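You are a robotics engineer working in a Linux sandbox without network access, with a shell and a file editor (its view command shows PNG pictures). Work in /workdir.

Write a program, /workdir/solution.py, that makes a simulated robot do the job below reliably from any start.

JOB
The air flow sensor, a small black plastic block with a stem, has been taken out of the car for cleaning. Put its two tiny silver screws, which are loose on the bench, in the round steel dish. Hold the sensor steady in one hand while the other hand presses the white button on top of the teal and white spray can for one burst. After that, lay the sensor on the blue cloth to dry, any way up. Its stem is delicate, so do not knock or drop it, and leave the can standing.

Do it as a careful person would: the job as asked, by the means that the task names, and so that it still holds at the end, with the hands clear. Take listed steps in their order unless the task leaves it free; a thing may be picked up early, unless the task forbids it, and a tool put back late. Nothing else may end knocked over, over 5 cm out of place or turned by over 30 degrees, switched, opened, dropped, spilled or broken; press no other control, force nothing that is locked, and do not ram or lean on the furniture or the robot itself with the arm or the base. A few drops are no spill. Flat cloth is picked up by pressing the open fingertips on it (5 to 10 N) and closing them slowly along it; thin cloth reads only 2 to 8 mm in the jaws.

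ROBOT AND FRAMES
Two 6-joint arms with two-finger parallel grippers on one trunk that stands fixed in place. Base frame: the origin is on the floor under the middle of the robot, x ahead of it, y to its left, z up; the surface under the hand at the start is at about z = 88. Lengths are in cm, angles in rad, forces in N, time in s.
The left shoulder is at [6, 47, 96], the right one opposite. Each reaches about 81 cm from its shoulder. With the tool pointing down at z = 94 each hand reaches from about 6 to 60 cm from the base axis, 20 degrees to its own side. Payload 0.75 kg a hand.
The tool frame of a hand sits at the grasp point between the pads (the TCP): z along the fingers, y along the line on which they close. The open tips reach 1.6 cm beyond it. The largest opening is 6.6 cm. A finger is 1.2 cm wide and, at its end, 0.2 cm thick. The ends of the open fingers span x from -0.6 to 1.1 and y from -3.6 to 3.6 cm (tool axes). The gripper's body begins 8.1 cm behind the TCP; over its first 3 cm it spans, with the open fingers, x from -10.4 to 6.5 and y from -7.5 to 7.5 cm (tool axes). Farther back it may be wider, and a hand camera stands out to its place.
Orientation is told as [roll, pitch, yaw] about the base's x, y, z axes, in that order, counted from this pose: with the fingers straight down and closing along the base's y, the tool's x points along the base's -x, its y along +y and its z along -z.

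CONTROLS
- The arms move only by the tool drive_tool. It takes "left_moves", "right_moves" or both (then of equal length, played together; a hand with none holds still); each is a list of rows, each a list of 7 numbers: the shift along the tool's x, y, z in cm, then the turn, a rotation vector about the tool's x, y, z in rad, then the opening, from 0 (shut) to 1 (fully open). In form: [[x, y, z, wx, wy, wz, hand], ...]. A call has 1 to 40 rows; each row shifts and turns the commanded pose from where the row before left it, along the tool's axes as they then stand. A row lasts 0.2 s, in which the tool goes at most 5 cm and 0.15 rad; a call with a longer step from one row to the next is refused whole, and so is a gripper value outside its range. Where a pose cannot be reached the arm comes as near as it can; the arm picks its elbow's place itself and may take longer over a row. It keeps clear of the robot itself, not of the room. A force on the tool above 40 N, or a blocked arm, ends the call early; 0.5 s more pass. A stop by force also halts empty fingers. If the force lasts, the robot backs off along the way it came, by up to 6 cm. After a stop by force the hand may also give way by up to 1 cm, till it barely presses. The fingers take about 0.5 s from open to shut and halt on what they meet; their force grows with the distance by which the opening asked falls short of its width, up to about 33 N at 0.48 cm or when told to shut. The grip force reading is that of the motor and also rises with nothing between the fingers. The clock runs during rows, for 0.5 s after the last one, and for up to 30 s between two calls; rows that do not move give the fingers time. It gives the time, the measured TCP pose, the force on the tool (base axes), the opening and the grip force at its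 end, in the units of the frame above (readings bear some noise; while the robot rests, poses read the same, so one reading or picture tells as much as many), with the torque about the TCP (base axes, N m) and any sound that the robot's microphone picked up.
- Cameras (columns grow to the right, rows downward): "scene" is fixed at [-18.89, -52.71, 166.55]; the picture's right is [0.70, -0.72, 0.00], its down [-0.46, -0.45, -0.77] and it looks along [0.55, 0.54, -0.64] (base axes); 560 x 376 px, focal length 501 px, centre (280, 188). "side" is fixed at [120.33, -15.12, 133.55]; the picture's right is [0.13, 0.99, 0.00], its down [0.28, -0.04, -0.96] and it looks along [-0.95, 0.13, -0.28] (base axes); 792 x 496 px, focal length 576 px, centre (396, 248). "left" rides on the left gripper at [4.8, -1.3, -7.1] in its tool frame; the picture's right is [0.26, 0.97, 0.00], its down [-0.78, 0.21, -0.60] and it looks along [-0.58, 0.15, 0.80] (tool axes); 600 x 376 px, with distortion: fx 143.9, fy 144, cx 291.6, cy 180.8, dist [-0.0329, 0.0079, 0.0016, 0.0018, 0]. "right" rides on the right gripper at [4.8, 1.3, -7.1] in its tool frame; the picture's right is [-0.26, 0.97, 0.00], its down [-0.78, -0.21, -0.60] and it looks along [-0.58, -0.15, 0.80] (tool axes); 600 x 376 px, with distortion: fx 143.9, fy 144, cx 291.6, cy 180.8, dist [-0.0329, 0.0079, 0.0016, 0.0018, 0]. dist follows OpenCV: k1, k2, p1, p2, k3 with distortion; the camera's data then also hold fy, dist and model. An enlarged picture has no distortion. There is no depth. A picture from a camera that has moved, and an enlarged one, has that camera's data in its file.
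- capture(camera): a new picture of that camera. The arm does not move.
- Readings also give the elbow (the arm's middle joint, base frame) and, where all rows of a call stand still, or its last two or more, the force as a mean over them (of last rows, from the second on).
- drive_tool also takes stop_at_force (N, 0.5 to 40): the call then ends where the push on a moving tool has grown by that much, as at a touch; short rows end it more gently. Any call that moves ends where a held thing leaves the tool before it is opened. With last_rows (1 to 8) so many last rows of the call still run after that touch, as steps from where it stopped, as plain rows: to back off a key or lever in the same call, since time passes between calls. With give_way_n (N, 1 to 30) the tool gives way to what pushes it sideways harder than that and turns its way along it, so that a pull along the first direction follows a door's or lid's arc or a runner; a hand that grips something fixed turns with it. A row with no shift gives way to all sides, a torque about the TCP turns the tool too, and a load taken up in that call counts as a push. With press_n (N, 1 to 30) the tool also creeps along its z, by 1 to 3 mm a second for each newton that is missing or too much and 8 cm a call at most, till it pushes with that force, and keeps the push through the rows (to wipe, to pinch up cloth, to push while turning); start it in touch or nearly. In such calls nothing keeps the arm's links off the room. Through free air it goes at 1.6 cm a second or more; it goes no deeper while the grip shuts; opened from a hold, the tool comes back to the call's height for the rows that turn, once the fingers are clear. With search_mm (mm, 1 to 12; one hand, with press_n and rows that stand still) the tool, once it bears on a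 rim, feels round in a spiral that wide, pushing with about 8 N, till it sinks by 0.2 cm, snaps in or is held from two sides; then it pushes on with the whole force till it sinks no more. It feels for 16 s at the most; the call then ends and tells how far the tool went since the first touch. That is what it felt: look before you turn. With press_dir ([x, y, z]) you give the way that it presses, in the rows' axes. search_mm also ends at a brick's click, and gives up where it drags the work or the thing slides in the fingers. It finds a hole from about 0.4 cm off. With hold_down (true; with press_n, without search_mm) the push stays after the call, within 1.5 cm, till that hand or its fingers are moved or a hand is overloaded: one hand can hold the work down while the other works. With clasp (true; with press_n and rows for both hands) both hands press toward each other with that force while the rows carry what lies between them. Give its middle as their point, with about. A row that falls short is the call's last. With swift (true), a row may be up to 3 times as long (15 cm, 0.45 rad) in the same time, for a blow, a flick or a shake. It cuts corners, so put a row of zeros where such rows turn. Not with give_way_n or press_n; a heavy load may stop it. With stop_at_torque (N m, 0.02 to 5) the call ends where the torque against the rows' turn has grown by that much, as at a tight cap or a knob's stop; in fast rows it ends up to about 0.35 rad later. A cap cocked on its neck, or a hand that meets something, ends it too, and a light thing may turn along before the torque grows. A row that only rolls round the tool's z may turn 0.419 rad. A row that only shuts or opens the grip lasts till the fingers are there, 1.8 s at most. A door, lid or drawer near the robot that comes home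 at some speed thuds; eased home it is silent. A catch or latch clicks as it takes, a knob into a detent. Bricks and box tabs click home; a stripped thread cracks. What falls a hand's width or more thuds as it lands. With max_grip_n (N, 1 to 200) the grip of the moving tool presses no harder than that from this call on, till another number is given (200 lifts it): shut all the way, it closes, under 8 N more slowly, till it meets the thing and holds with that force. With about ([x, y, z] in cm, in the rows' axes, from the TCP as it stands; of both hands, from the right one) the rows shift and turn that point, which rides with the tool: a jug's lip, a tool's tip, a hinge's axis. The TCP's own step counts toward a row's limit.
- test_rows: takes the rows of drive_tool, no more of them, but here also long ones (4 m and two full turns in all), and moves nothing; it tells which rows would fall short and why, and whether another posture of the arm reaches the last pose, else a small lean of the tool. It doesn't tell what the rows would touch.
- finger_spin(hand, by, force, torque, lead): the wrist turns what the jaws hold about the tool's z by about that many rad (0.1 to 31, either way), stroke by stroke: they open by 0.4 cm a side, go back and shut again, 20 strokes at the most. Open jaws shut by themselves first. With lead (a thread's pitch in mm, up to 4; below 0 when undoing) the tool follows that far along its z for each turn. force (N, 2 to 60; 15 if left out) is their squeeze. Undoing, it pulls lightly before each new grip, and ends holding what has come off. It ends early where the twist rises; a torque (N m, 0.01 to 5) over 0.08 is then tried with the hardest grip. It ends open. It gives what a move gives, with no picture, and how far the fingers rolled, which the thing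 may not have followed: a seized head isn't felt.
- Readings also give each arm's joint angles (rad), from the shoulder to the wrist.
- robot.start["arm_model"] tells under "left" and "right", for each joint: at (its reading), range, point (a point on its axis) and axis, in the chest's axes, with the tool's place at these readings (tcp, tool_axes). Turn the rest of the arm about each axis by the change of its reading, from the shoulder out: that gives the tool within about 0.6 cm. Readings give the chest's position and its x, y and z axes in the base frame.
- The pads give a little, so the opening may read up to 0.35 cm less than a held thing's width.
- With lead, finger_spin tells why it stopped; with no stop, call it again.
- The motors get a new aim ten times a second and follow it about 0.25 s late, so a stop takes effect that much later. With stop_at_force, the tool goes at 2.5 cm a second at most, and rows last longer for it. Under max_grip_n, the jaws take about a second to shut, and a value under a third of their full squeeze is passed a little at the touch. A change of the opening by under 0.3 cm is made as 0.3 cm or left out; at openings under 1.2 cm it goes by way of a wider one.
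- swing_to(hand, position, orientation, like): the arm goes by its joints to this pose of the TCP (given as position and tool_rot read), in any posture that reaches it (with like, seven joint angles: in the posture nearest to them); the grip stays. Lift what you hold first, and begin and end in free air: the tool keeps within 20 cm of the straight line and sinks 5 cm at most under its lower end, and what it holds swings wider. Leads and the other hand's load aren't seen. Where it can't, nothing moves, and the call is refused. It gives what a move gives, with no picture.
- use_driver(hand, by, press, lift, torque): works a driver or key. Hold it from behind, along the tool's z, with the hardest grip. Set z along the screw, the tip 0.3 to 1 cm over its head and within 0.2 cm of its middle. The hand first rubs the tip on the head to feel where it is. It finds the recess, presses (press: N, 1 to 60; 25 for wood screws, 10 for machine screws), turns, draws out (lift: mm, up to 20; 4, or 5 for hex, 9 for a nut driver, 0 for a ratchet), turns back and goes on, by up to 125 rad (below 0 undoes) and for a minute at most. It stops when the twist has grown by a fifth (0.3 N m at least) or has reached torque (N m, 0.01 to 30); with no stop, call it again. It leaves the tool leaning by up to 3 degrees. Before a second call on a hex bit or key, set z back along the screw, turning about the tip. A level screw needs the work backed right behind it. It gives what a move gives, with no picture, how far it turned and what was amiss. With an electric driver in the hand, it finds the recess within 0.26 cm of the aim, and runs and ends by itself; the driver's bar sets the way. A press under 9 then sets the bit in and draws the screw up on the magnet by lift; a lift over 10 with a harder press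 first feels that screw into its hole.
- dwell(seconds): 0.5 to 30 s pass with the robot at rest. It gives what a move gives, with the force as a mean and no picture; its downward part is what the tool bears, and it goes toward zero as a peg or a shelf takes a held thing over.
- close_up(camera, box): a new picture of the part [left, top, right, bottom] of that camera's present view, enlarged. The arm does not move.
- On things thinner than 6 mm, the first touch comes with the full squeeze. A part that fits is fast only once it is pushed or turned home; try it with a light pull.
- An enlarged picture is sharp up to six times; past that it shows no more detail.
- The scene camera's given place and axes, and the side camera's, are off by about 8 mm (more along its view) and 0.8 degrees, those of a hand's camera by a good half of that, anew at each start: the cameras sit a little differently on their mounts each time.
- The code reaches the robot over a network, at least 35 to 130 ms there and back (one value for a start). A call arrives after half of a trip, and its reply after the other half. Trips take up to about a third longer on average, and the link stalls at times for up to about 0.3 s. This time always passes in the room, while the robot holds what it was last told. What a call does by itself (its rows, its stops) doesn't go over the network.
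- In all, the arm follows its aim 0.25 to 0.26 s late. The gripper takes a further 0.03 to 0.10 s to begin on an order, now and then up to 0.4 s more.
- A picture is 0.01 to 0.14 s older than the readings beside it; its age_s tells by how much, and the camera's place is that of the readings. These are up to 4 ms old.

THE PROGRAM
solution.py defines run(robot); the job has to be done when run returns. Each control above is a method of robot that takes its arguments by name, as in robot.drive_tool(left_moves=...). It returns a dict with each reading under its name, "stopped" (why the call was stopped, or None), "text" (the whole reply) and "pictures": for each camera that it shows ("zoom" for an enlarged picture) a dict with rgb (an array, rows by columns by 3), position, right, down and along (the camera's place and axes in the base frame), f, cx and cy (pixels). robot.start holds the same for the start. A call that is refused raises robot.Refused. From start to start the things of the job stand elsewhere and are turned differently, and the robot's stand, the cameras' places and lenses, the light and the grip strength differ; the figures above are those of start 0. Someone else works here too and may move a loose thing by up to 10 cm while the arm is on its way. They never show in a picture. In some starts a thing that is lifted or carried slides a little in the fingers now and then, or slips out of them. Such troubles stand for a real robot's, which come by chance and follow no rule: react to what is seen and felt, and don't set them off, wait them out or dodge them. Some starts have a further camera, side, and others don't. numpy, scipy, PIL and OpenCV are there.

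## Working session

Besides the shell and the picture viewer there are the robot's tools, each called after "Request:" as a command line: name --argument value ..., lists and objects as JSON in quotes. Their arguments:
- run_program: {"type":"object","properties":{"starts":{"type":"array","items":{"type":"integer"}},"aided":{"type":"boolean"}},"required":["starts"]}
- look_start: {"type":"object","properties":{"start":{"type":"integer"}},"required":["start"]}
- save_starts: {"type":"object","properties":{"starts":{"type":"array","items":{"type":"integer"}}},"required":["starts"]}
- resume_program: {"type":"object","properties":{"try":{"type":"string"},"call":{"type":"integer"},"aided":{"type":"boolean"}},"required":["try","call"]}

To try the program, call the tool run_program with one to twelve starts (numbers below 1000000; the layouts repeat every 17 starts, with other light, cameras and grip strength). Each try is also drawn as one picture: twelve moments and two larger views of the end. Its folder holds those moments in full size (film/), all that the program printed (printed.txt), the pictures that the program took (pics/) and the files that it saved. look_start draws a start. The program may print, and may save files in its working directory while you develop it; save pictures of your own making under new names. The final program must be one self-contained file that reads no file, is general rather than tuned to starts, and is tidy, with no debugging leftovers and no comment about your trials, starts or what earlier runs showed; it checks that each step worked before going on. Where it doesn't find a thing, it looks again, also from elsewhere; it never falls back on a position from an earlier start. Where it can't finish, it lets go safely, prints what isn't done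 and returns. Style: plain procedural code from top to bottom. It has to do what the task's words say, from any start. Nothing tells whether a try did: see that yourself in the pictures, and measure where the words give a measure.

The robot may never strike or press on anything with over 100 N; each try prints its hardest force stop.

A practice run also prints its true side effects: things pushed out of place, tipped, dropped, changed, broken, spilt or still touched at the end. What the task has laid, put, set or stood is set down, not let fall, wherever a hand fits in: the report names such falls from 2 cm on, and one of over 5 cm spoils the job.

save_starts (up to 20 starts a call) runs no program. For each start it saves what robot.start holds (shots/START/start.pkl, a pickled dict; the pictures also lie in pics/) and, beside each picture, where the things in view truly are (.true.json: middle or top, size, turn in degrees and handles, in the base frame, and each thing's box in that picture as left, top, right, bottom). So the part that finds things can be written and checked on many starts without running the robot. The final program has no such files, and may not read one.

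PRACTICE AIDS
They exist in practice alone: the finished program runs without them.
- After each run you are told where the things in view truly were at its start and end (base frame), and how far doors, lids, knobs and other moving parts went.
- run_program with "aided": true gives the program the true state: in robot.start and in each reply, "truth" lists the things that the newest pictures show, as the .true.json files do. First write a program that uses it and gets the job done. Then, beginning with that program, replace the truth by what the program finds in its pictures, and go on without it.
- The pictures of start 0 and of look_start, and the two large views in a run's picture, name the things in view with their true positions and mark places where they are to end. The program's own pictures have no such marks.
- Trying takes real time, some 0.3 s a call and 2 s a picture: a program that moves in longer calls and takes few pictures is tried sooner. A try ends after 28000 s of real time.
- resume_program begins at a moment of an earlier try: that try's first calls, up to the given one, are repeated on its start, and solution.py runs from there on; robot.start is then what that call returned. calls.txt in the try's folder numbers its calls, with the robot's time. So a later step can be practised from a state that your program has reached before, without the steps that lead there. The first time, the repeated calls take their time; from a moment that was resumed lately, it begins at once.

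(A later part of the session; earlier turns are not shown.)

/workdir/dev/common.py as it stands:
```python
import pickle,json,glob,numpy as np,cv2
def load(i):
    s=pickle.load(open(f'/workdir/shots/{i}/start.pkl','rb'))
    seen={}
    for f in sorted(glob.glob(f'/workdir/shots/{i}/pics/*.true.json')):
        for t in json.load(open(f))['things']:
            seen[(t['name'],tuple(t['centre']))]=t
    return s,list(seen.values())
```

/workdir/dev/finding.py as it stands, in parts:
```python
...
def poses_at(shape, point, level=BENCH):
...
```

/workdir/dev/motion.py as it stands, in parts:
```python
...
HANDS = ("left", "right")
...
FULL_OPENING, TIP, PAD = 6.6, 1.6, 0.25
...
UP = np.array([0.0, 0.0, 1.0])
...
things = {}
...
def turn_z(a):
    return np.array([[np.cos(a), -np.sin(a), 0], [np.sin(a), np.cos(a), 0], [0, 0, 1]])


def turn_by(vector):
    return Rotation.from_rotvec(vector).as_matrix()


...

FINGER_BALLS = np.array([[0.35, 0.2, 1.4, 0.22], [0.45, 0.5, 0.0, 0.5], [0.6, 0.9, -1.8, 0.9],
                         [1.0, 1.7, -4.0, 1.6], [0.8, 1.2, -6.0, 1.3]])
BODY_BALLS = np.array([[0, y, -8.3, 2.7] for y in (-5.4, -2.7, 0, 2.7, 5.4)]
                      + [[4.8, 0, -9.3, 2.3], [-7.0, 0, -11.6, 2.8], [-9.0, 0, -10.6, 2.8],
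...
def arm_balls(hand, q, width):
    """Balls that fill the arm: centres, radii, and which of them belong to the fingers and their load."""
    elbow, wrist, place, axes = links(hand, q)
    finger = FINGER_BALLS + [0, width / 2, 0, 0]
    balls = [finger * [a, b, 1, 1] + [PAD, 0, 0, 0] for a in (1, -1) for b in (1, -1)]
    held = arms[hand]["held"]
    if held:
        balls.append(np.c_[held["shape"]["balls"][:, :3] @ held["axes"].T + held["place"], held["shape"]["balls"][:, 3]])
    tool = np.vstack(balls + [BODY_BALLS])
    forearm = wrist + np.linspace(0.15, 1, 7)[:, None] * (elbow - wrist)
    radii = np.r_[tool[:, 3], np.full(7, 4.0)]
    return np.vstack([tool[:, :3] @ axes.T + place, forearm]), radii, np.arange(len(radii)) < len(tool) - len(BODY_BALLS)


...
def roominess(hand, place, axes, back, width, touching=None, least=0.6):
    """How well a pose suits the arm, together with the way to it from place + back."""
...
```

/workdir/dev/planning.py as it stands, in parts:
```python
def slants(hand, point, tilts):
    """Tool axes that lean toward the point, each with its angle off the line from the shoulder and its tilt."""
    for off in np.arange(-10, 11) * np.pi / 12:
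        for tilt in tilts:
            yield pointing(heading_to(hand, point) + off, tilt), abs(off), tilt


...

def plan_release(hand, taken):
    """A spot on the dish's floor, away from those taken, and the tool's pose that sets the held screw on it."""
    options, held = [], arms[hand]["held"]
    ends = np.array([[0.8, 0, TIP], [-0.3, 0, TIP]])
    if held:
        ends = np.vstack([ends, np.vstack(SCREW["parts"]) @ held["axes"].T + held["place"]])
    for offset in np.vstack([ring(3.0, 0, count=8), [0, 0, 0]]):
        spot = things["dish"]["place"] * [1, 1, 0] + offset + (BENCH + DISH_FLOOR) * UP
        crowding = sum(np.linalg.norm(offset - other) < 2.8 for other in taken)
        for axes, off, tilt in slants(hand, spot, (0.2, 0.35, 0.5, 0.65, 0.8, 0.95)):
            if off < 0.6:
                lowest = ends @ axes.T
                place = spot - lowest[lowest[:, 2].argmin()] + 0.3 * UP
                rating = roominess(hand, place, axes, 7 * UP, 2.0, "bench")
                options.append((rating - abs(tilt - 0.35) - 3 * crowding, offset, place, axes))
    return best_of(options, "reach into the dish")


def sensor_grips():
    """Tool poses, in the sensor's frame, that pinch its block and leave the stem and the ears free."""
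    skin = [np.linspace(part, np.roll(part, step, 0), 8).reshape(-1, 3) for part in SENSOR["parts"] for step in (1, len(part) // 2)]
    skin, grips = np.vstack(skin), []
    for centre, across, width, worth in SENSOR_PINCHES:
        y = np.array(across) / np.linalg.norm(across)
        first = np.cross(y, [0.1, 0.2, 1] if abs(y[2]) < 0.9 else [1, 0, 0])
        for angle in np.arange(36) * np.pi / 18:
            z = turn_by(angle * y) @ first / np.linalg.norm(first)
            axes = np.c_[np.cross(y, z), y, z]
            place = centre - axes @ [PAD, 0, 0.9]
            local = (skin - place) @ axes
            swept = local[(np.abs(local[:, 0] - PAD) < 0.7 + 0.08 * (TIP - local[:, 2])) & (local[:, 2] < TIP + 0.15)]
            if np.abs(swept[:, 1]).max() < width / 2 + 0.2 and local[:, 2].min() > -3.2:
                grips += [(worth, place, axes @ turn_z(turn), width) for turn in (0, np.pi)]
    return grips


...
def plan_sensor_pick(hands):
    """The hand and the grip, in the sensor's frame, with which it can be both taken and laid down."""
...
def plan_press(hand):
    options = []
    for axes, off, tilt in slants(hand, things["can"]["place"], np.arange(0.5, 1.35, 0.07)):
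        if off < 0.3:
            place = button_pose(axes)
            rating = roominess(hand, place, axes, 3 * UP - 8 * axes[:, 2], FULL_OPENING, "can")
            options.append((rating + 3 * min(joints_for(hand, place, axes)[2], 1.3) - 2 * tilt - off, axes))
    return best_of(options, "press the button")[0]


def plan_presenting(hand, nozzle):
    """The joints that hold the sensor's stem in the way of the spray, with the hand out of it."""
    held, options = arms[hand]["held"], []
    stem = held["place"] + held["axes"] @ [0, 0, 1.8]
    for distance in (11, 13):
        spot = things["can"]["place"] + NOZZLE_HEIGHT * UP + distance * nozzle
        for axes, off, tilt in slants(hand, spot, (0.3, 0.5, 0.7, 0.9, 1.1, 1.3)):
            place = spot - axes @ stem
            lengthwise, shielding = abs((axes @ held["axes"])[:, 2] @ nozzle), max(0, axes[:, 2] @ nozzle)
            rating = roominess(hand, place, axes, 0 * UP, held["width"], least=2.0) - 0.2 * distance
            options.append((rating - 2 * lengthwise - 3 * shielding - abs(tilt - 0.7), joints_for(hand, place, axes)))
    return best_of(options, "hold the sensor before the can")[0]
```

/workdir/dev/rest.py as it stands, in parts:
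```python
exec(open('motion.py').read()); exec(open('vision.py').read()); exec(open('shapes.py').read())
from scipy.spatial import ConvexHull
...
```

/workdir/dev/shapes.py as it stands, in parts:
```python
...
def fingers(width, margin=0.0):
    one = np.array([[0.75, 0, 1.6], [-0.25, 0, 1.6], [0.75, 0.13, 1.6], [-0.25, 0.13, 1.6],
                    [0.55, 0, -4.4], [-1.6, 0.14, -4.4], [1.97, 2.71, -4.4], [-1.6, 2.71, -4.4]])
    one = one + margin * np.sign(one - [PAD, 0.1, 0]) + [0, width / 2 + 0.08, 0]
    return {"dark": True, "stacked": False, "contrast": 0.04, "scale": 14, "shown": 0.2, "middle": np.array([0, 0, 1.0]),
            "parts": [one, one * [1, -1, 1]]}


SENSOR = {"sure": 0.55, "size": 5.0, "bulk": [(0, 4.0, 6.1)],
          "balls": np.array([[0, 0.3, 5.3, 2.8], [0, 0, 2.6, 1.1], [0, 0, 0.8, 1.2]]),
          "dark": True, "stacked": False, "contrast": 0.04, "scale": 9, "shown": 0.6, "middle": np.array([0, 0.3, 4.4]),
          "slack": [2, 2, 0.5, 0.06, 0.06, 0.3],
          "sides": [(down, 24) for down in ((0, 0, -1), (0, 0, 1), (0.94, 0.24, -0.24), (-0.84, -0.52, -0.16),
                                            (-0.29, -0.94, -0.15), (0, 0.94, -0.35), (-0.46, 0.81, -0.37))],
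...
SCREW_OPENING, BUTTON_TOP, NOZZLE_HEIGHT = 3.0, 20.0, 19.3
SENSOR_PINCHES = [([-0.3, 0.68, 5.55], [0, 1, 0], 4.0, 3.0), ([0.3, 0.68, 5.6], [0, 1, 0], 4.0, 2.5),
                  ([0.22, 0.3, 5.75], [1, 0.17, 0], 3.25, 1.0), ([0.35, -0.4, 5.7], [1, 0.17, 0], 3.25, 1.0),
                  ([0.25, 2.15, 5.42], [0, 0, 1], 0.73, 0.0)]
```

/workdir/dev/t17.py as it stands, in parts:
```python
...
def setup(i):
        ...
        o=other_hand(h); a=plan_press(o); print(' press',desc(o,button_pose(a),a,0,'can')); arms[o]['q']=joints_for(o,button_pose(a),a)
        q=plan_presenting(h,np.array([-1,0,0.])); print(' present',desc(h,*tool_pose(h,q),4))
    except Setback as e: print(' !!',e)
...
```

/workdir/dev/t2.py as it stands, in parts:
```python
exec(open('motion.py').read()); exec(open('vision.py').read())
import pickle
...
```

```bash
cd /workdir/dev && python3 - <<'E'
s=open('motion.py').read()
a=s.index('FINGER_BALLS ='); b=s.index('BODY_BALLS =')
s=s[:a]+'''FINGER_TIP = np.array([[0.75, 0.08, TIP], [-0.25, 0.08, TIP], [0.75, 0.21, TIP], [-0.25, 0.21, TIP]])
FINGER_ROOT = np.array([[0.55, 0.08, -4.4], [-1.6, 0.22, -4.4], [1.97, 2.79, -4.4], [-1.6, 2.79, -4.4]])
FINGER_BALLS = np.vstack([np.c_[np.linspace(FINGER_TIP, FINGER_ROOT, 7).reshape(-1, 3), np.full(28, 0.2)],
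                          [[1.0, 1.7, -5.5, 1.6], [-0.6, 1.7, -5.5, 1.6]]])
'''+s[b:]
s=s.replace('''    balls = [finger * [a, b, 1, 1] + [PAD, 0, 0, 0] for a in (1, -1) for b in (1, -1)]\n''','''    balls = [finger, finger * [1, -1, 1, 1]]\n''')
open('motion.py','w').write(s)
s=open('shapes.py').read()
a=s.index('    one = np.array([[0.75'); b=s.index('    return {"dark": True, "stacked": False, "contrast": 0.04, "scale": 14')
s=s[:a]+'''    one = np.vstack([FINGER_TIP, FINGER_ROOT])
    one = one + margin * np.sign(one - [PAD, 0.18, 0]) + [0, width / 2, 0]
'''+s[b:]
s=s.replace('''[([-0.3, 0.68, 5.55], [0, 1, 0], 4.0, 3.0), ([0.3, 0.68, 5.6], [0, 1, 0], 4.0, 2.5),''','''[([-0.35, 0.68, 5.55], [0, 1, 0], 4.0, 3.0), ([0.2, 0.68, 5.7], [0, 1, 0], 4.0, 2.0),''')
s=s.replace('''([0.22, 0.3, 5.75], [1, 0.17, 0], 3.25, 1.0), ([0.35, -0.4, 5.7], [1, 0.17, 0], 3.25, 1.0),
                  ([0.25, 2.15, 5.42], [0, 0, 1], 0.73, 0.0)]''','''([0.22, 0.3, 5.8], [1, 0.17, 0], 3.25, 1.0), ([0.35, -0.4, 5.7], [1, 0.17, 0], 3.25, 1.1),
                  ([0.25, 2.4, 5.42], [0, 0, 1], 0.73, -2.0)]''')
open('shapes.py','w').write(s)
s=open('planning.py').read()
s=s.replace("< width / 2 + 0.2 and","< width / 2 + 0.32 and")
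s=s.replace('''                place = spot - lowest[lowest[:, 2].argmin()] + 0.3 * UP
                rating = roominess(hand, place, axes, 7 * UP, 2.0, "bench")
                options.append((rating - abs(tilt - 0.35) - 3 * crowding, offset, place, axes))''','''                for fall in (0.3, 1.0):
                    place = spot - lowest[lowest[:, 2].argmin()] + fall * UP
                    rating = roominess(hand, place, axes, 6 * UP, 1.8, "bench")
                    options.append((rating - abs(tilt - 0.35) - 3 * crowding - 2.5 * fall, offset, place, axes))''')
s=s.replace("if off < 0.6:","if off < 0.3:")
s=s.replace('''        if off < 0.3:
            place = button_pose''','''        if off < 0.1:
            place = button_pose''')
s=s.replace('''    for distance in (11, 13):
        spot = things["can"]["place"] + NOZZLE_HEIGHT * UP + distance * nozzle
        for axes, off, tilt in slants(hand, spot, (0.3, 0.5, 0.7, 0.9, 1.1, 1.3)):
            place = spot - axes @ stem
''','''    for distance, roll in [(distance, roll) for distance in (11, 13, 15) for roll in np.arange(-2, 3) * 1.2]:
        spot = things["can"]["place"] + NOZZLE_HEIGHT * UP + distance * nozzle
        for axes, off, tilt in slants(hand, spot, (0.4, 0.7, 1.0, 1.3)):
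            axes = axes @ turn_z(roll)
            place = spot - axes @ stem
''')
s=s.replace("least=2.0) - 0.2 * distance","least=1.5) - 0.2 * distance")
open('planning.py','w').write(s)
E
sed -i "s/print(' present',desc(h,\*tool_pose(h,q),4))/p,a=tool_pose(h,q); print(' present',desc(h,p,a,4),'stem',(a@held['axes'])[:,2]*-1,'at',p+a@(held['place']+held['axes']@[0,0,1.8])-things['can']['place'])/" t17.py; python3 t17.py | grep -v "look\| t "
```

```text
164 [(3.0, 40), (2.0, 40), (1.0, 32), (1.1, 42), (-2.0, 10)]
== layout 0
 screw left tilt 20 gap 4.5 q [ 1.17  0.57  1.3   0.12  0.94 -0.35]
 screw left tilt 20 gap 4.5 q [ 0.97  0.54  1.36  0.    0.9  -0.  ]
 release [0. 0. 0.] left tilt 20 gap 2.5 q [ 0.64  0.6   1.21  0.    0.98 -0.  ]
 sensor 4.0 right tilt 34 gap 3.8 q [ 0.98 -0.02  2.12 -0.63  1.22 -1.13]
 lay right tilt 43 gap 4.4 q [ 0.35  0.47  1.61  0.89  0.76 -1.12] down [ 0.94  0.24 -0.24]
 press left tilt 57 gap 20.3 q [ 1.09  0.51  1.01 -0.    0.62 -0.  ]
 present right tilt 40 gap 5.3 q [ 0.89 -0.47  2.07  0.39  0.94 -0.63] stem [ 0.17  0.95 -0.27] at [-15.   -0.   19.3]
== layout 1
 screw left tilt 20 gap 7.3 q [ 1.11  0.05  2.1  -0.    0.64  0.  ]
 screw left tilt 20 gap 5.1 q [ 1.03  0.42  1.55  0.    0.82 -0.  ]
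 release [0. 0. 0.] left tilt 20 gap 2.5 q [0.67 0.63 1.15 0.   1.   0.  ]
 sensor 4.0 right tilt 34 gap 6.6 q [ 0.96 -0.04  2.15 -0.57  1.33 -0.96]
 lay right tilt 43 gap 4.4 q [ 0.35  0.47  1.61  0.89  0.76 -1.12] down [ 0.94  0.24 -0.24]
 press left tilt 57 gap 20.3 q [ 1.09  0.51  1.01 -0.    0.62 -0.  ]
 present right tilt 40 gap 5.3 q [ 0.89 -0.47  2.07  0.39  0.94 -0.63] stem [ 0.17  0.95 -0.27] at [-15.   -0.   19.3]
== layout 2
 screw left tilt 37 gap 3.8 q [ 1.22  0.51  1.51 -0.63  0.68  1.06]
 screw left tilt 20 gap 7.3 q [ 0.87  0.36  1.65  0.    0.78 -0.  ]
 release [0. 0. 0.] left tilt 46 gap 1.0 q [ 0.55  0.76  1.08  0.    0.51 -0.  ]
 sensor 4.0 right tilt 34 gap 9.1 q [ 0.11  0.22  1.8   0.65  0.84 -1.29]
 lay right tilt 43 gap 2.2 q [0.29 0.62 1.34 0.83 1.12 1.83] down [ 0.94  0.24 -0.24]
 press left tilt 57 gap 20.3 q [ 1.09  0.51  1.01 -0.    0.62 -0.  ]
 present right tilt 40 gap 4.8 q [ 1.04 -0.48  2.06  0.08  0.87  2.28] stem [ 0.02  0.93 -0.36] at [-15.    0.   19.3]
== layout 3
 screw left tilt 46 gap 1.1 q [ 1.38  0.84  0.98 -0.83  1.19  1.55]
 screw left tilt 20 gap 7.3 q [ 0.99  0.21  1.87 -0.    0.71 -0.  ]
 release [0. 0. 0.] left tilt 20 gap 2.5 q [ 0.58  0.56  1.29 -0.    0.95 -0.  ]
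 sensor 4.0 right tilt 36 gap 8.7 q [ 0.26  0.09  1.99  0.72  1.05 -1.75]
 lay right tilt 52 gap 1.6 q [0.39 0.58 1.49 1.08 0.89 2.15] down [-0.84 -0.52 -0.16]
 press left tilt 53 gap 21.1 q [ 1.06  0.37  1.2  -0.    0.65  0.  ]
 present right tilt 40 gap 5.1 q [ 1.15 -0.35  1.98  0.03  0.82  2.36] stem [-0.04  0.94 -0.34] at [-15.   -0.   19.3]
== layout 4
 screw left tilt 20 gap 7.3 q [ 0.8   0.14  1.98  0.    0.67 -0.  ]
 screw left tilt 20 gap 6.3 q [ 1.19  0.41  1.57 -0.    0.81 -0.  ]
 release [0. 0. 0.] left tilt 37 gap 1.2 q [ 0.6   0.78  0.98  0.    0.73 -0.  ]
 sensor 4.0 right tilt 34 gap 8.7 q [ 0.84 -0.34  2.45 -0.52  0.55  0.85]
 lay right tilt 43 gap 2.2 q [0.29 0.62 1.34 0.83 1.12 1.83] down [ 0.94  0.24 -0.24]
 press left tilt 57 gap 20.3 q [ 1.09  0.51  1.01 -0.    0.62 -0.  ]
 present right tilt 40 gap 4.8 q [ 1.04 -0.48  2.06  0.08  0.87  2.28] stem [ 0.02  0.93 -0.36] at [-15.    0.   19.3]
== layout 5
 !! no room to take the screw
 !! no room to take the screw
 sensor 4.0 right tilt 34 gap 7.3 q [0.04 0.36 1.59 0.48 1.56 0.87]
 lay right tilt 43 gap 4.4 q [ 0.21  0.57  1.43  0.85  0.9  -1.15] down [ 0.94  0.24 -0.24]
 press left tilt 73 gap 17.1 q [ 1.07  0.7   0.87  0.    0.3  -0.  ]
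 present right tilt 40 gap 3.8 q [ 0.84 -0.52  2.07  0.09  0.9  -1.34] stem [-0.02  0.87 -0.5 ] at [-15.   -0.   19.3]
== layout 6
 screw left tilt 46 gap 3.1 q [ 1.23  0.65  1.33 -0.82  0.65  1.21]
 screw left tilt 20 gap 6.0 q [1.06 0.45 1.51 0.   0.84 0.  ]
 release [0. 0. 0.] left tilt 29 gap 1.9 q [0.67 0.66 1.16 0.   0.83 0.  ]
 sensor 4.0 right tilt 34 gap 9.1 q [ 0.48  0.11  1.95 -0.69  0.9   1.49]
 lay right tilt 43 gap 2.2 q [0.31 0.61 1.35 0.82 0.86 2.1 ] down [ 0.94  0.24 -0.24]
 press left tilt 61 gap 19.5 q [ 1.03  0.59  0.93  0.    0.56 -0.  ]
 present right tilt 40 gap 4.4 q [ 0.94 -0.4   2.    0.07  0.85  2.29] stem [ 0.12  0.92 -0.36] at [-15.   -0.   19.3]
== layout 7
 screw left tilt 37 gap 3.7 q [ 1.18  0.52  1.49 -0.62  0.69  1.05]
 screw left tilt 20 gap 4.2 q [ 1.1   0.42  1.55 -0.    0.82 -0.  ]
 release [0. 0. 0.] left tilt 29 gap 1.9 q [ 0.71  0.6   1.26  0.    0.78 -0.  ]
 sensor 4.0 right tilt 34 gap 9.1 q [ 0.02 -0.4   2.5   0.67  0.75 -1.29]
 lay right tilt 43 gap 2.2 q [0.29 0.62 1.34 0.83 1.12 1.83] down [ 0.94  0.24 -0.24]
 press left tilt 57 gap 20.3 q [ 1.09  0.51  1.01 -0.    0.62 -0.  ]
 present right tilt 40 gap 4.8 q [ 1.04 -0.48  2.06  0.08  0.87  2.28] stem [ 0.02  0.93 -0.36] at [-15.    0.   19.3]
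== layout 8
 screw left tilt 37 gap 4.6 q [ 0.86  0.79  0.99 -0.    0.7   0.  ]
 screw left tilt 20 gap 7.3 q [0.82 0.23 1.85 0.   0.71 0.  ]
 release [0. 0. 0.] left tilt 46 gap 1.0 q [ 0.51  0.79  1.01 -0.    0.54  0.  ]
 sensor 4.0 right tilt 34 gap 9.1 q [ 0.16  0.17  1.87  0.18  0.51 -0.29]
 lay right tilt 43 gap 2.2 q [0.29 0.62 1.34 0.83 1.12 1.83] down [ 0.94  0.24 -0.24]
 press left tilt 57 gap 20.3 q [ 1.09  0.51  1.01 -0.    0.62 -0.  ]
 present right tilt 40 gap 4.8 q [ 1.04 -0.48  2.06  0.08  0.87  2.28] stem [ 0.02  0.93 -0.36] at [-15.    0.   19.3]
== layout 9
 screw left tilt 20 gap 6.7 q [ 1.06  0.51  1.39 -0.    0.88 -0.  ]
 screw left tilt 37 gap 3.5 q [ 0.99  0.66  1.25  0.33  0.64 -0.53]
 release [0. 0. 0.] left tilt 29 gap 1.9 q [ 0.73  0.73  1.03 -0.    0.89 -0.  ]
 sensor 4.0 right tilt 24 gap 9.6 q [-0.12  0.21  1.75  0.26  1.52  0.62]
 lay right tilt 53 gap 2.6 q [ 0.15  0.57  1.52  1.05  1.12 -1.6 ] down [ 0.94  0.24 -0.24]
 press left tilt 65 gap 18.7 q [ 1.13  0.65  0.87 -0.    0.49  0.  ]
 present right tilt 40 gap 4.8 q [ 0.62 -0.5   2.07  0.61  1.19 -1.09] stem [-0.02  0.9  -0.43] at [-15.   -0.   19.3]
== layout 10
 screw left tilt 20 gap 7.3 q [ 0.26 -0.14  2.32  0.    0.61 -0.  ]
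 screw left tilt 20 gap 4.4 q [ 0.38  0.15  1.96  0.29  0.76 -0.81]
 release [0. 0. 0.] left tilt 11 gap 2.9 q [ 0.11  0.47  1.41  0.    1.06 -0.  ]
 sensor 4.0 left tilt 34 gap 9.1 q [ 1.27  0.53  1.31 -0.41  0.82  0.75]
 lay left tilt 43 gap 2.2 q [0.4  0.46 1.63 0.89 0.68 1.39] down [ 0.94  0.24 -0.24]
 press right tilt 65 gap 11.3 q [1.12 0.6  0.95 0.   0.46 0.  ]
 present left tilt 40 gap 4.9 q [ 1.03 -0.64  2.18  0.04  0.9   2.33] stem [ 0.06 -0.93 -0.36] at [-15.    0.   19.3]
== layout 11
 screw left tilt 20 gap 1.8 q [ 0.99  0.74  1.   -0.11  1.07  0.33]
 screw left tilt 29 gap 1.7 q [ 0.99  0.74  1.04 -0.19  0.89  0.39]
 release [0. 0. 0.] left tilt 37 gap 1.2 q [ 0.57  0.8   0.94  0.    0.75 -0.  ]
 sensor 4.0 right tilt 36 gap 8.7 q [ 0.41  0.59  1.22 -0.64  1.36  1.69]
 lay right tilt 52 gap 1.6 q [0.16 0.68 1.31 0.93 1.37 1.92] down [-0.84 -0.52 -0.16]
 press left tilt 65 gap 18.7 q [ 1.13  0.65  0.87 -0.    0.49  0.  ]
 present right tilt 40 gap 4.9 q [ 1.02 -0.66  2.19  0.04  0.91  2.34] stem [ 0.07  0.94 -0.34] at [-15.   -0.   19.3]
== layout 12
 screw left tilt 20 gap 4.2 q [ 0.99  0.05  2.09  0.    0.64 -0.  ]
 screw left tilt 20 gap 4.8 q [ 0.79  0.01  2.15 -0.    0.63  0.  ]
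 release [0. 0. 0.] left tilt 20 gap 2.5 q [ 0.61  0.57  1.27 -0.    0.95  0.  ]
 sensor 4.0 right tilt 24 gap 9.6 q [0.29 0.42 1.44 0.22 1.65 0.54]
 lay right tilt 53 gap 2.6 q [ 0.25  0.6   1.47  1.07  1.05 -1.53] down [ 0.94  0.24 -0.24]
 press left tilt 57 gap 20.3 q [ 1.09  0.51  1.01 -0.    0.62 -0.  ]
 present right tilt 40 gap 5.0 q [ 0.9  -0.46  2.05  0.38  0.95 -0.62] stem [ 0.16  0.89 -0.43] at [-15.   -0.   19.3]
== layout 13
 screw left tilt 20 gap 3.8 q [ 0.88  0.67  1.13 -0.34  1.22  1.26]
 screw left tilt 20 gap 3.9 q [ 0.54  0.65  1.15  0.34  1.21 -1.26]
 release [0. 0. 0.] left tilt 46 gap 1.0 q [ 0.64  0.8   1.   -0.    0.54  0.  ]
 sensor 4.0 right tilt 34 gap 7.3 q [-0.11  0.4   1.52  0.54  1.51  1.03]
 lay right tilt 43 gap 4.4 q [ 0.21  0.57  1.43  0.85  0.9  -1.15] down [ 0.94  0.24 -0.24]
 press left tilt 73 gap 17.1 q [ 1.07  0.7   0.87  0.    0.3  -0.  ]
 present right tilt 40 gap 3.8 q [ 0.84 -0.52  2.07  0.09  0.9  -1.34] stem [-0.02  0.87 -0.5 ] at [-15.   -0.   19.3]
== layout 14
 screw left tilt 46 gap 2.5 q [ 1.26  0.57  1.48 -0.9   0.62  1.31]
 screw left tilt 29 gap 4.6 q [ 0.88  0.74  1.04 -0.    0.87 -0.  ]
 release [0. 0. 0.] left tilt 37 gap 1.2 q [ 0.64  0.81  0.94  0.    0.75 -0.  ]
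 sensor 4.0 right tilt 34 gap 9.1 q [ 0.56 -0.41  2.51 -0.52  0.57  0.86]
 lay right tilt 43 gap 2.2 q [0.29 0.62 1.34 0.83 1.12 1.83] down [ 0.94  0.24 -0.24]
 press left tilt 57 gap 20.3 q [ 1.09  0.51  1.01 -0.    0.62 -0.  ]
 present right tilt 40 gap 4.8 q [ 1.04 -0.48  2.06  0.08  0.87  2.28] stem [ 0.02  0.93 -0.36] at [-15.    0.   19.3]
== layout 15
 screw left tilt 20 gap 4.9 q [ 0.68  0.18  1.93  0.    0.69 -0.  ]
 screw left tilt 20 gap 3.9 q [ 0.9   0.52  1.38  0.    0.89 -0.  ]
 release [0. 0. 0.] left tilt 20 gap 2.5 q [ 0.52  0.55  1.31  0.    0.94 -0.  ]
 sensor 4.0 right tilt 34 gap 9.1 q [ 0.34  0.16  1.89 -0.68  0.93  1.49]
 lay right tilt 43 gap 2.2 q [0.38 0.68 1.24 0.82 1.08 1.93] down [ 0.94  0.24 -0.24]
 press left tilt 53 gap 21.1 q [ 1.06  0.37  1.2  -0.    0.65  0.  ]
 present right tilt 40 gap 4.2 q [ 1.11 -0.33  1.94  0.06  0.83  2.3 ] stem [-0.03  0.93 -0.36] at [-15.    0.   19.3]
== layout 16
 screw left tilt 37 gap 3.5 q [ 0.79  0.49  1.53  0.63  0.67 -1.07]
 screw left tilt 20 gap 6.8 q [ 1.26  0.46  1.48 -0.    0.85  0.  ]
 release [0. 0. 0.] left tilt 20 gap 2.5 q [ 0.57  0.54  1.32  0.    0.93 -0.  ]
 sensor 4.0 right tilt 24 gap 8.9 q [0.46 0.33 1.57 0.16 1.63 0.36]
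 lay right tilt 53 gap 2.6 q [ 0.35  0.65  1.38  1.07  1.   -1.44] down [ 0.94  0.24 -0.24]
 press left tilt 53 gap 21.1 q [ 1.06  0.37  1.2  -0.    0.65  0.  ]
 present right tilt 40 gap 4.8 q [ 0.99 -0.31  1.92  0.36  0.91 -0.59] stem [ 0.11  0.89 -0.43] at [-15.    0.   19.3]
```

```bash
cd /workdir/dev && python3 - <<'E'
s=open('planning.py').read()
s=s.replace('roominess(hand, place, axes, 6 * UP, 1.8, "bench")','roominess(hand, place, axes, way_out(axes), 1.8, "bench")')
s=s.replace("(0.2, 0.35, 0.5, 0.65, 0.8, 0.95)):\n            if off < 0.3:","np.arange(0.2, 1.0, 0.1)):\n            if off < 0.1:")
s=s.replace("for fall in (0.3, 1.0):","for fall in (0.3, 0.8, 1.3):")
s=s.replace("for distance in (11, 13, 15)","for distance in (12, 14, 16)").replace("- 0.2 * distance","- 0.6 * distance")
s=s.replace('''def plan_release(''','''def way_out(axes):
    return 3 * UP - 5 * axes[:, 2]


def plan_release(''')
s=s.replace("3 * UP - 8 * axes[:, 2], FULL_OPENING","way_out(axes), FULL_OPENING")
open('planning.py','w').write(s)
E
python3 t17.py | grep  "release\|!!\|present\|==" | cut -c1-150 | paste - - - | cut -c1-260
cat > t18.py <<'E'
exec(open('t17.py').read().split("if __name__")[0])
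# feasibility of every rest pose of the sensor after it has been moved
rng=np.random.default_rng(0); import collections
sensor_grips=lambda:G
res=collections.defaultdict(list)
for n in range(140):
    i=n%17; setup(i); s=things['sensor']; a=rng.uniform(0,6.3); p=s['place']+rng.uniform(3,10)*np.array([np.cos(a),np.sin(a),0])
    if np.linalg.norm((p-things['can']['place'])[:2])<9 or p[0]<25: continue
    k=n%7; pl,ax=poses_at(SENSOR,p)[k*24+rng.integers(24)]; things['sensor']=dict(shape=SENSOR,place=pl,axes=ax)
    try:
        h,held=plan_sensor_pick(HANDS); a=ax@held['axes'].T; res[k].append(f"{h[0]}{held['width']:.0f}/{np.degrees(np.arccos(-a[2,2])):.0f}")
    except Setback as e: res[k].append(f'FAIL{p[:2].round()}L{i}')
for k in range(7): print(k,' '.join(res[k]))
E
time python3 t18.py
```

```text
== layout 0	 release [0. 0. 0.] left tilt 17 gap 2.6 q [ 0.64  0.64  1.14 -0.    1.07  0.  ]	 present right tilt 40 gap 2.9 q [ 0.7  -0.32  1.96  0.59  1.1  -1.05] stem [-0.01  0.96 -0.27] at [-12.    0.   19.3]
== layout 1	 release [0. 0. 0.] left tilt 23 gap 2.3 q [ 0.67  0.6   1.23  0.    0.91 -0.  ]	 present right tilt 40 gap 2.9 q [ 0.7  -0.32  1.96  0.59  1.1  -1.05] stem [-0.01  0.96 -0.27] at [-12.    0.   19.3]
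== layout 2	 release [0. 0. 0.] left tilt 40 gap 1.0 q [ 0.55  0.82  0.93 -0.    0.69  0.  ]	 present right tilt 40 gap 2.9 q [ 0.98 -0.44  2.03  0.07  0.85  2.29] stem [ 0.08  0.93 -0.36] at [-12.    0.   19.3]
== layout 3	 release [0. 0. 0.] left tilt 17 gap 2.6 q [ 0.58  0.59  1.22  0.    1.03 -0.  ]	 present right tilt 40 gap 3.1 q [ 1.09 -0.31  1.94  0.03  0.81  2.36] stem [ 0.02  0.94 -0.34] at [-12.    0.   19.3]
== layout 4	 release [0. 0. 0.] left tilt 34 gap 1.4 q [ 0.6   0.82  0.89 -0.    0.83 -0.  ]	 present right tilt 40 gap 2.9 q [ 0.98 -0.44  2.03  0.07  0.85  2.29] stem [ 0.08  0.93 -0.36] at [-12.    0.   19.3]
== layout 5	 release [0. 0. 0.] left tilt 52 gap 0.8 q [ 0.71  0.89  0.87 -0.    0.49 -0.  ]	 present right tilt 40 gap 3.3 q [ 0.82 -0.5   2.05  0.09  0.89 -1.33] stem [-0.    0.87 -0.5 ] at [-14.   -0.   19.3]
== layout 6	 release [0. 0. 0.] left tilt 23 gap 2.3 q [ 0.67  0.73  0.99  0.    1.02 -0.  ]	 present right tilt 40 gap 3.9 q [ 0.92 -0.39  1.99  0.07  0.84  2.29] stem [ 0.14  0.92 -0.36] at [-14.    0.   19.3]
== layout 7	 release [0. 0. 0.] left tilt 23 gap 2.3 q [ 0.71  0.66  1.11  0.    0.96 -0.  ]	 present right tilt 40 gap 2.9 q [ 0.98 -0.44  2.03  0.07  0.85  2.29] stem [ 0.08  0.93 -0.36] at [-12.    0.   19.3]
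== layout 8	 release [0. 0. 0.] left tilt 40 gap 1.0 q [ 0.51  0.86  0.85  0.    0.73 -0.  ]	 present right tilt 40 gap 2.9 q [ 0.98 -0.44  2.03  0.07  0.85  2.29] stem [ 0.08  0.93 -0.36] at [-12.    0.   19.3]
== layout 9	 release [0. 0. 0.] left tilt 29 gap 1.9 q [ 0.73  0.73  1.03 -0.    0.89  0.  ]	 present right tilt 40 gap 4.2 q [ 0.6  -0.48  2.06  0.61  1.18 -1.09] stem [ 0.01  0.9  -0.43] at [-14.    0.   19.3]
== layout 10	 release [0. 0. 0.] left tilt 11 gap 2.9 q [ 0.11  0.47  1.41  0.    1.06 -0.  ]	 present left tilt 40 gap 4.2 q [ 1.   -0.62  2.17  0.04  0.89  2.33] stem [ 0.09 -0.93 -0.36] at [-14.    0.   19.3]
== layout 11	 release [0. 0. 0.] left tilt 34 gap 1.4 q [ 0.57  0.85  0.84 -0.    0.85  0.  ]	 present right tilt 40 gap 4.4 q [ 0.75 -0.59  2.15  0.41  1.    1.73] stem [-0.15  0.93 -0.34] at [-14.    0.   19.3]
== layout 12	 release [0. 0. 0.] left tilt 17 gap 2.6 q [ 0.61  0.6   1.2  -0.    1.04 -0.  ]	 present right tilt 40 gap 4.4 q [ 0.88 -0.44  2.04  0.38  0.95 -0.62] stem [ 0.18  0.88 -0.43] at [-14.    0.   19.3]
== layout 13	 release [0. 0. 0.] left tilt 40 gap 1.0 q [ 0.64  0.87  0.84 -0.    0.73 -0.  ]	 present right tilt 40 gap 3.3 q [ 0.82 -0.5   2.05  0.09  0.89 -1.33] stem [-0.    0.87 -0.5 ] at [-14.   -0.   19.3]
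== layout 14	 release [0. 0. 0.] left tilt 34 gap 1.4 q [0.64 0.85 0.84 0.   0.85 0.  ]	 present right tilt 40 gap 2.9 q [ 0.98 -0.44  2.03  0.07  0.85  2.29] stem [ 0.08  0.93 -0.36] at [-12.    0.   19.3]
== layout 15	 release [0. 0. 0.] left tilt 17 gap 2.6 q [ 0.52  0.58  1.24 -0.    1.02  0.  ]	 present right tilt 40 gap 3.8 q [ 1.09 -0.32  1.93  0.06  0.83  2.3 ] stem [-0.01  0.93 -0.36] at [-14.    0.   19.3]
== layout 16	 release [0. 0. 0.] left tilt 17 gap 2.6 q [ 0.57  0.57  1.25  0.    1.02 -0.  ]	 present right tilt 40 gap 4.5 q [ 1.13 -0.34  1.95  0.02  0.83 -0.04] stem [ 0.36  0.83 -0.43] at [-14.    0.   19.3]
164 [(3.0, 40), (2.0, 40), (1.0, 32), (1.1, 42), (-2.0, 10)]
0 r4/34 r4/24 r4/24 r4/36 r4/34 r4/34 r4/34 r4/34 r4/36 r4/34 r4/34 r4/34 r4/24 r4/34 r4/36 r4/36 r4/24 r4/34 r4/34 r4/34
1 FAIL[ 38. -31.]L1 FAIL[ 59. -37.]L8 FAIL[ 57. -49.]L15 FAIL[ 47. -30.]L5 FAIL[ 33. -27.]L12 FAIL[ 61. -37.]L2 FAIL[ 43. -47.]L9 FAIL[ 37. -18.]L16 FAIL[ 40. -43.]L6 FAIL[ 53. -39.]L13 FAIL[ 33. -34.]L3 FAIL[36. -9.]L10 FAIL[ 29. -27.]L0 FAIL[ 31. -31.]L7 FAIL[ 29. -44.]L14 FAIL[ 28. -23.]L4 FAIL[ 59. -47.]L11 FAIL[ 34. -41.]L1 FAIL[ 54. -43.]L8 FAIL[ 53. -43.]L15
2 r4/32 r4/32 r4/32 r4/34 r4/32 r4/16 l4/41 r4/34 r4/32 r4/32 r4/32 FAIL[ 67. -38.]L11 r4/34 r4/34 r4/23 r4/18 r4/23 r4/23 r4/23 r4/32
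3 r1/33 r1/33 r1/33 r1/33 r1/59 r1/33 r1/59 r1/33 r1/24 r1/24 FAIL[ 56. -37.]L2 r1/24 r1/33 r1/33 r1/33 r1/33 r1/33
4 r1/19 r1/19 r1/19 r1/19 r1/19 r1/63 r1/19 FAIL[ 55. -39.]L2 r1/19 r1/63 r1/19 r1/19 r1/19 r1/19 r1/19 r1/19 r1/19 FAIL[ 65. -34.]L11 r1/19
5 r3/31 r3/32 r3/31 r3/32 r3/31 r3/31 r3/31 r3/60 l3/31 r3/31 r3/32 r3/31 r3/32 r3/31 r3/32 r3/31 r3/32 r3/31 r3/31 r3/32
6 r3/22 FAIL[ 53. -35.]L13 r3/33 FAIL[ 34. -10.]L10 r3/37 r3/25 r3/29 r3/33 r3/29 r3/33 r3/33 r3/29 r3/33 r3/33 r3/37 r3/37 r3/22 r3/33 r3/37
real	0m9.665s
user	0m9.666s
sys	0m0.129s
```

```bash
cd /workdir/dev && python3 - <<'E'
s=open('planning.py').read()
a=s.index('        for angle in np.arange(36)'); b=s.index('    return grips')
s=s[:a]+'''        for angle, shy in [(angle, shy) for angle in np.arange(36) * np.pi / 18 for shy in (0, 0.35, 0.7)]:
            z = turn_by(angle * y) @ first / np.linalg.norm(first)
            axes = np.c_[np.cross(y, z), y, z]
            place = centre - axes @ [PAD, 0, 0.9 + shy]
            aside, gap, deep = ((skin - place) @ axes - [PAD, 0, TIP]).T
            swept = gap[(np.abs(aside) < 0.7 - 0.08 * deep) & (deep < 0.15)]
            padded = gap[(np.abs(aside) < 0.4) & (deep < -0.35) & (deep > -2)]
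            if len(padded) and np.ptp(padded) > width - 0.3 and np.abs(swept).max() < width / 2 + 0.32:
                grips += [(worth - 4 * shy, place, axes @ turn_z(turn), width) for turn in (0, np.pi)]
'''+s[b:]
open('planning.py','w').write(s)
E
time python3 t18.py
```

```text
638 [(3.0, 58), (2.0, 54), (1.0, 42), (1.1, 56), (-2.0, 10)]
0 r4/34 r4/24 r4/24 r4/36 r4/34 r4/34 r4/34 r4/34 r4/36 r4/34 r4/34 r4/34 r4/24 r4/34 r4/36 r4/36 r4/24 r4/34 r4/34 r4/34
1 r4/24 r4/24 r4/16 r4/24 r4/24 r4/26 r4/24 r4/24 r4/24 r4/14 r4/24 FAIL[36. -9.]L10 r4/6 r4/6 r4/24 r4/24 r4/24 r4/24 r4/24 r4/16
2 r4/32 r4/32 r4/32 r4/34 r4/32 r4/16 l4/41 r4/34 r4/32 r4/32 r4/32 FAIL[ 67. -38.]L11 r4/34 r4/34 r4/23 r4/18 r4/23 r4/23 r4/23 r4/32
3 r4/38 r4/38 r1/33 r1/33 r1/30 r1/33 r1/30 r1/33 r1/30 r1/24 r4/38 r4/38 r4/38 r1/33 r4/38 r4/38 r4/34
4 r1/19 r1/38 r1/19 r3/28 r3/28 r1/34 r1/19 r1/24 r3/28 r3/33 r1/19 r1/19 r3/33 r1/19 r3/28 r3/33 r3/28 r3/33 r1/19
5 r3/31 r3/32 r3/31 r3/32 r3/31 r3/31 r3/31 r3/60 l3/31 r3/31 r3/32 r3/31 r3/32 r3/31 r3/32 r3/31 r3/32 r3/31 r3/31 r3/32
6 r3/22 FAIL[ 53. -35.]L13 r3/33 FAIL[ 34. -10.]L10 r3/37 r3/25 r3/29 r3/33 r3/29 r3/33 r3/33 r3/29 r3/33 r3/33 r3/37 r3/37 r3/22 r3/33 r3/37
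real	0m21.294s
user	0m21.216s
sys	0m0.199s
```

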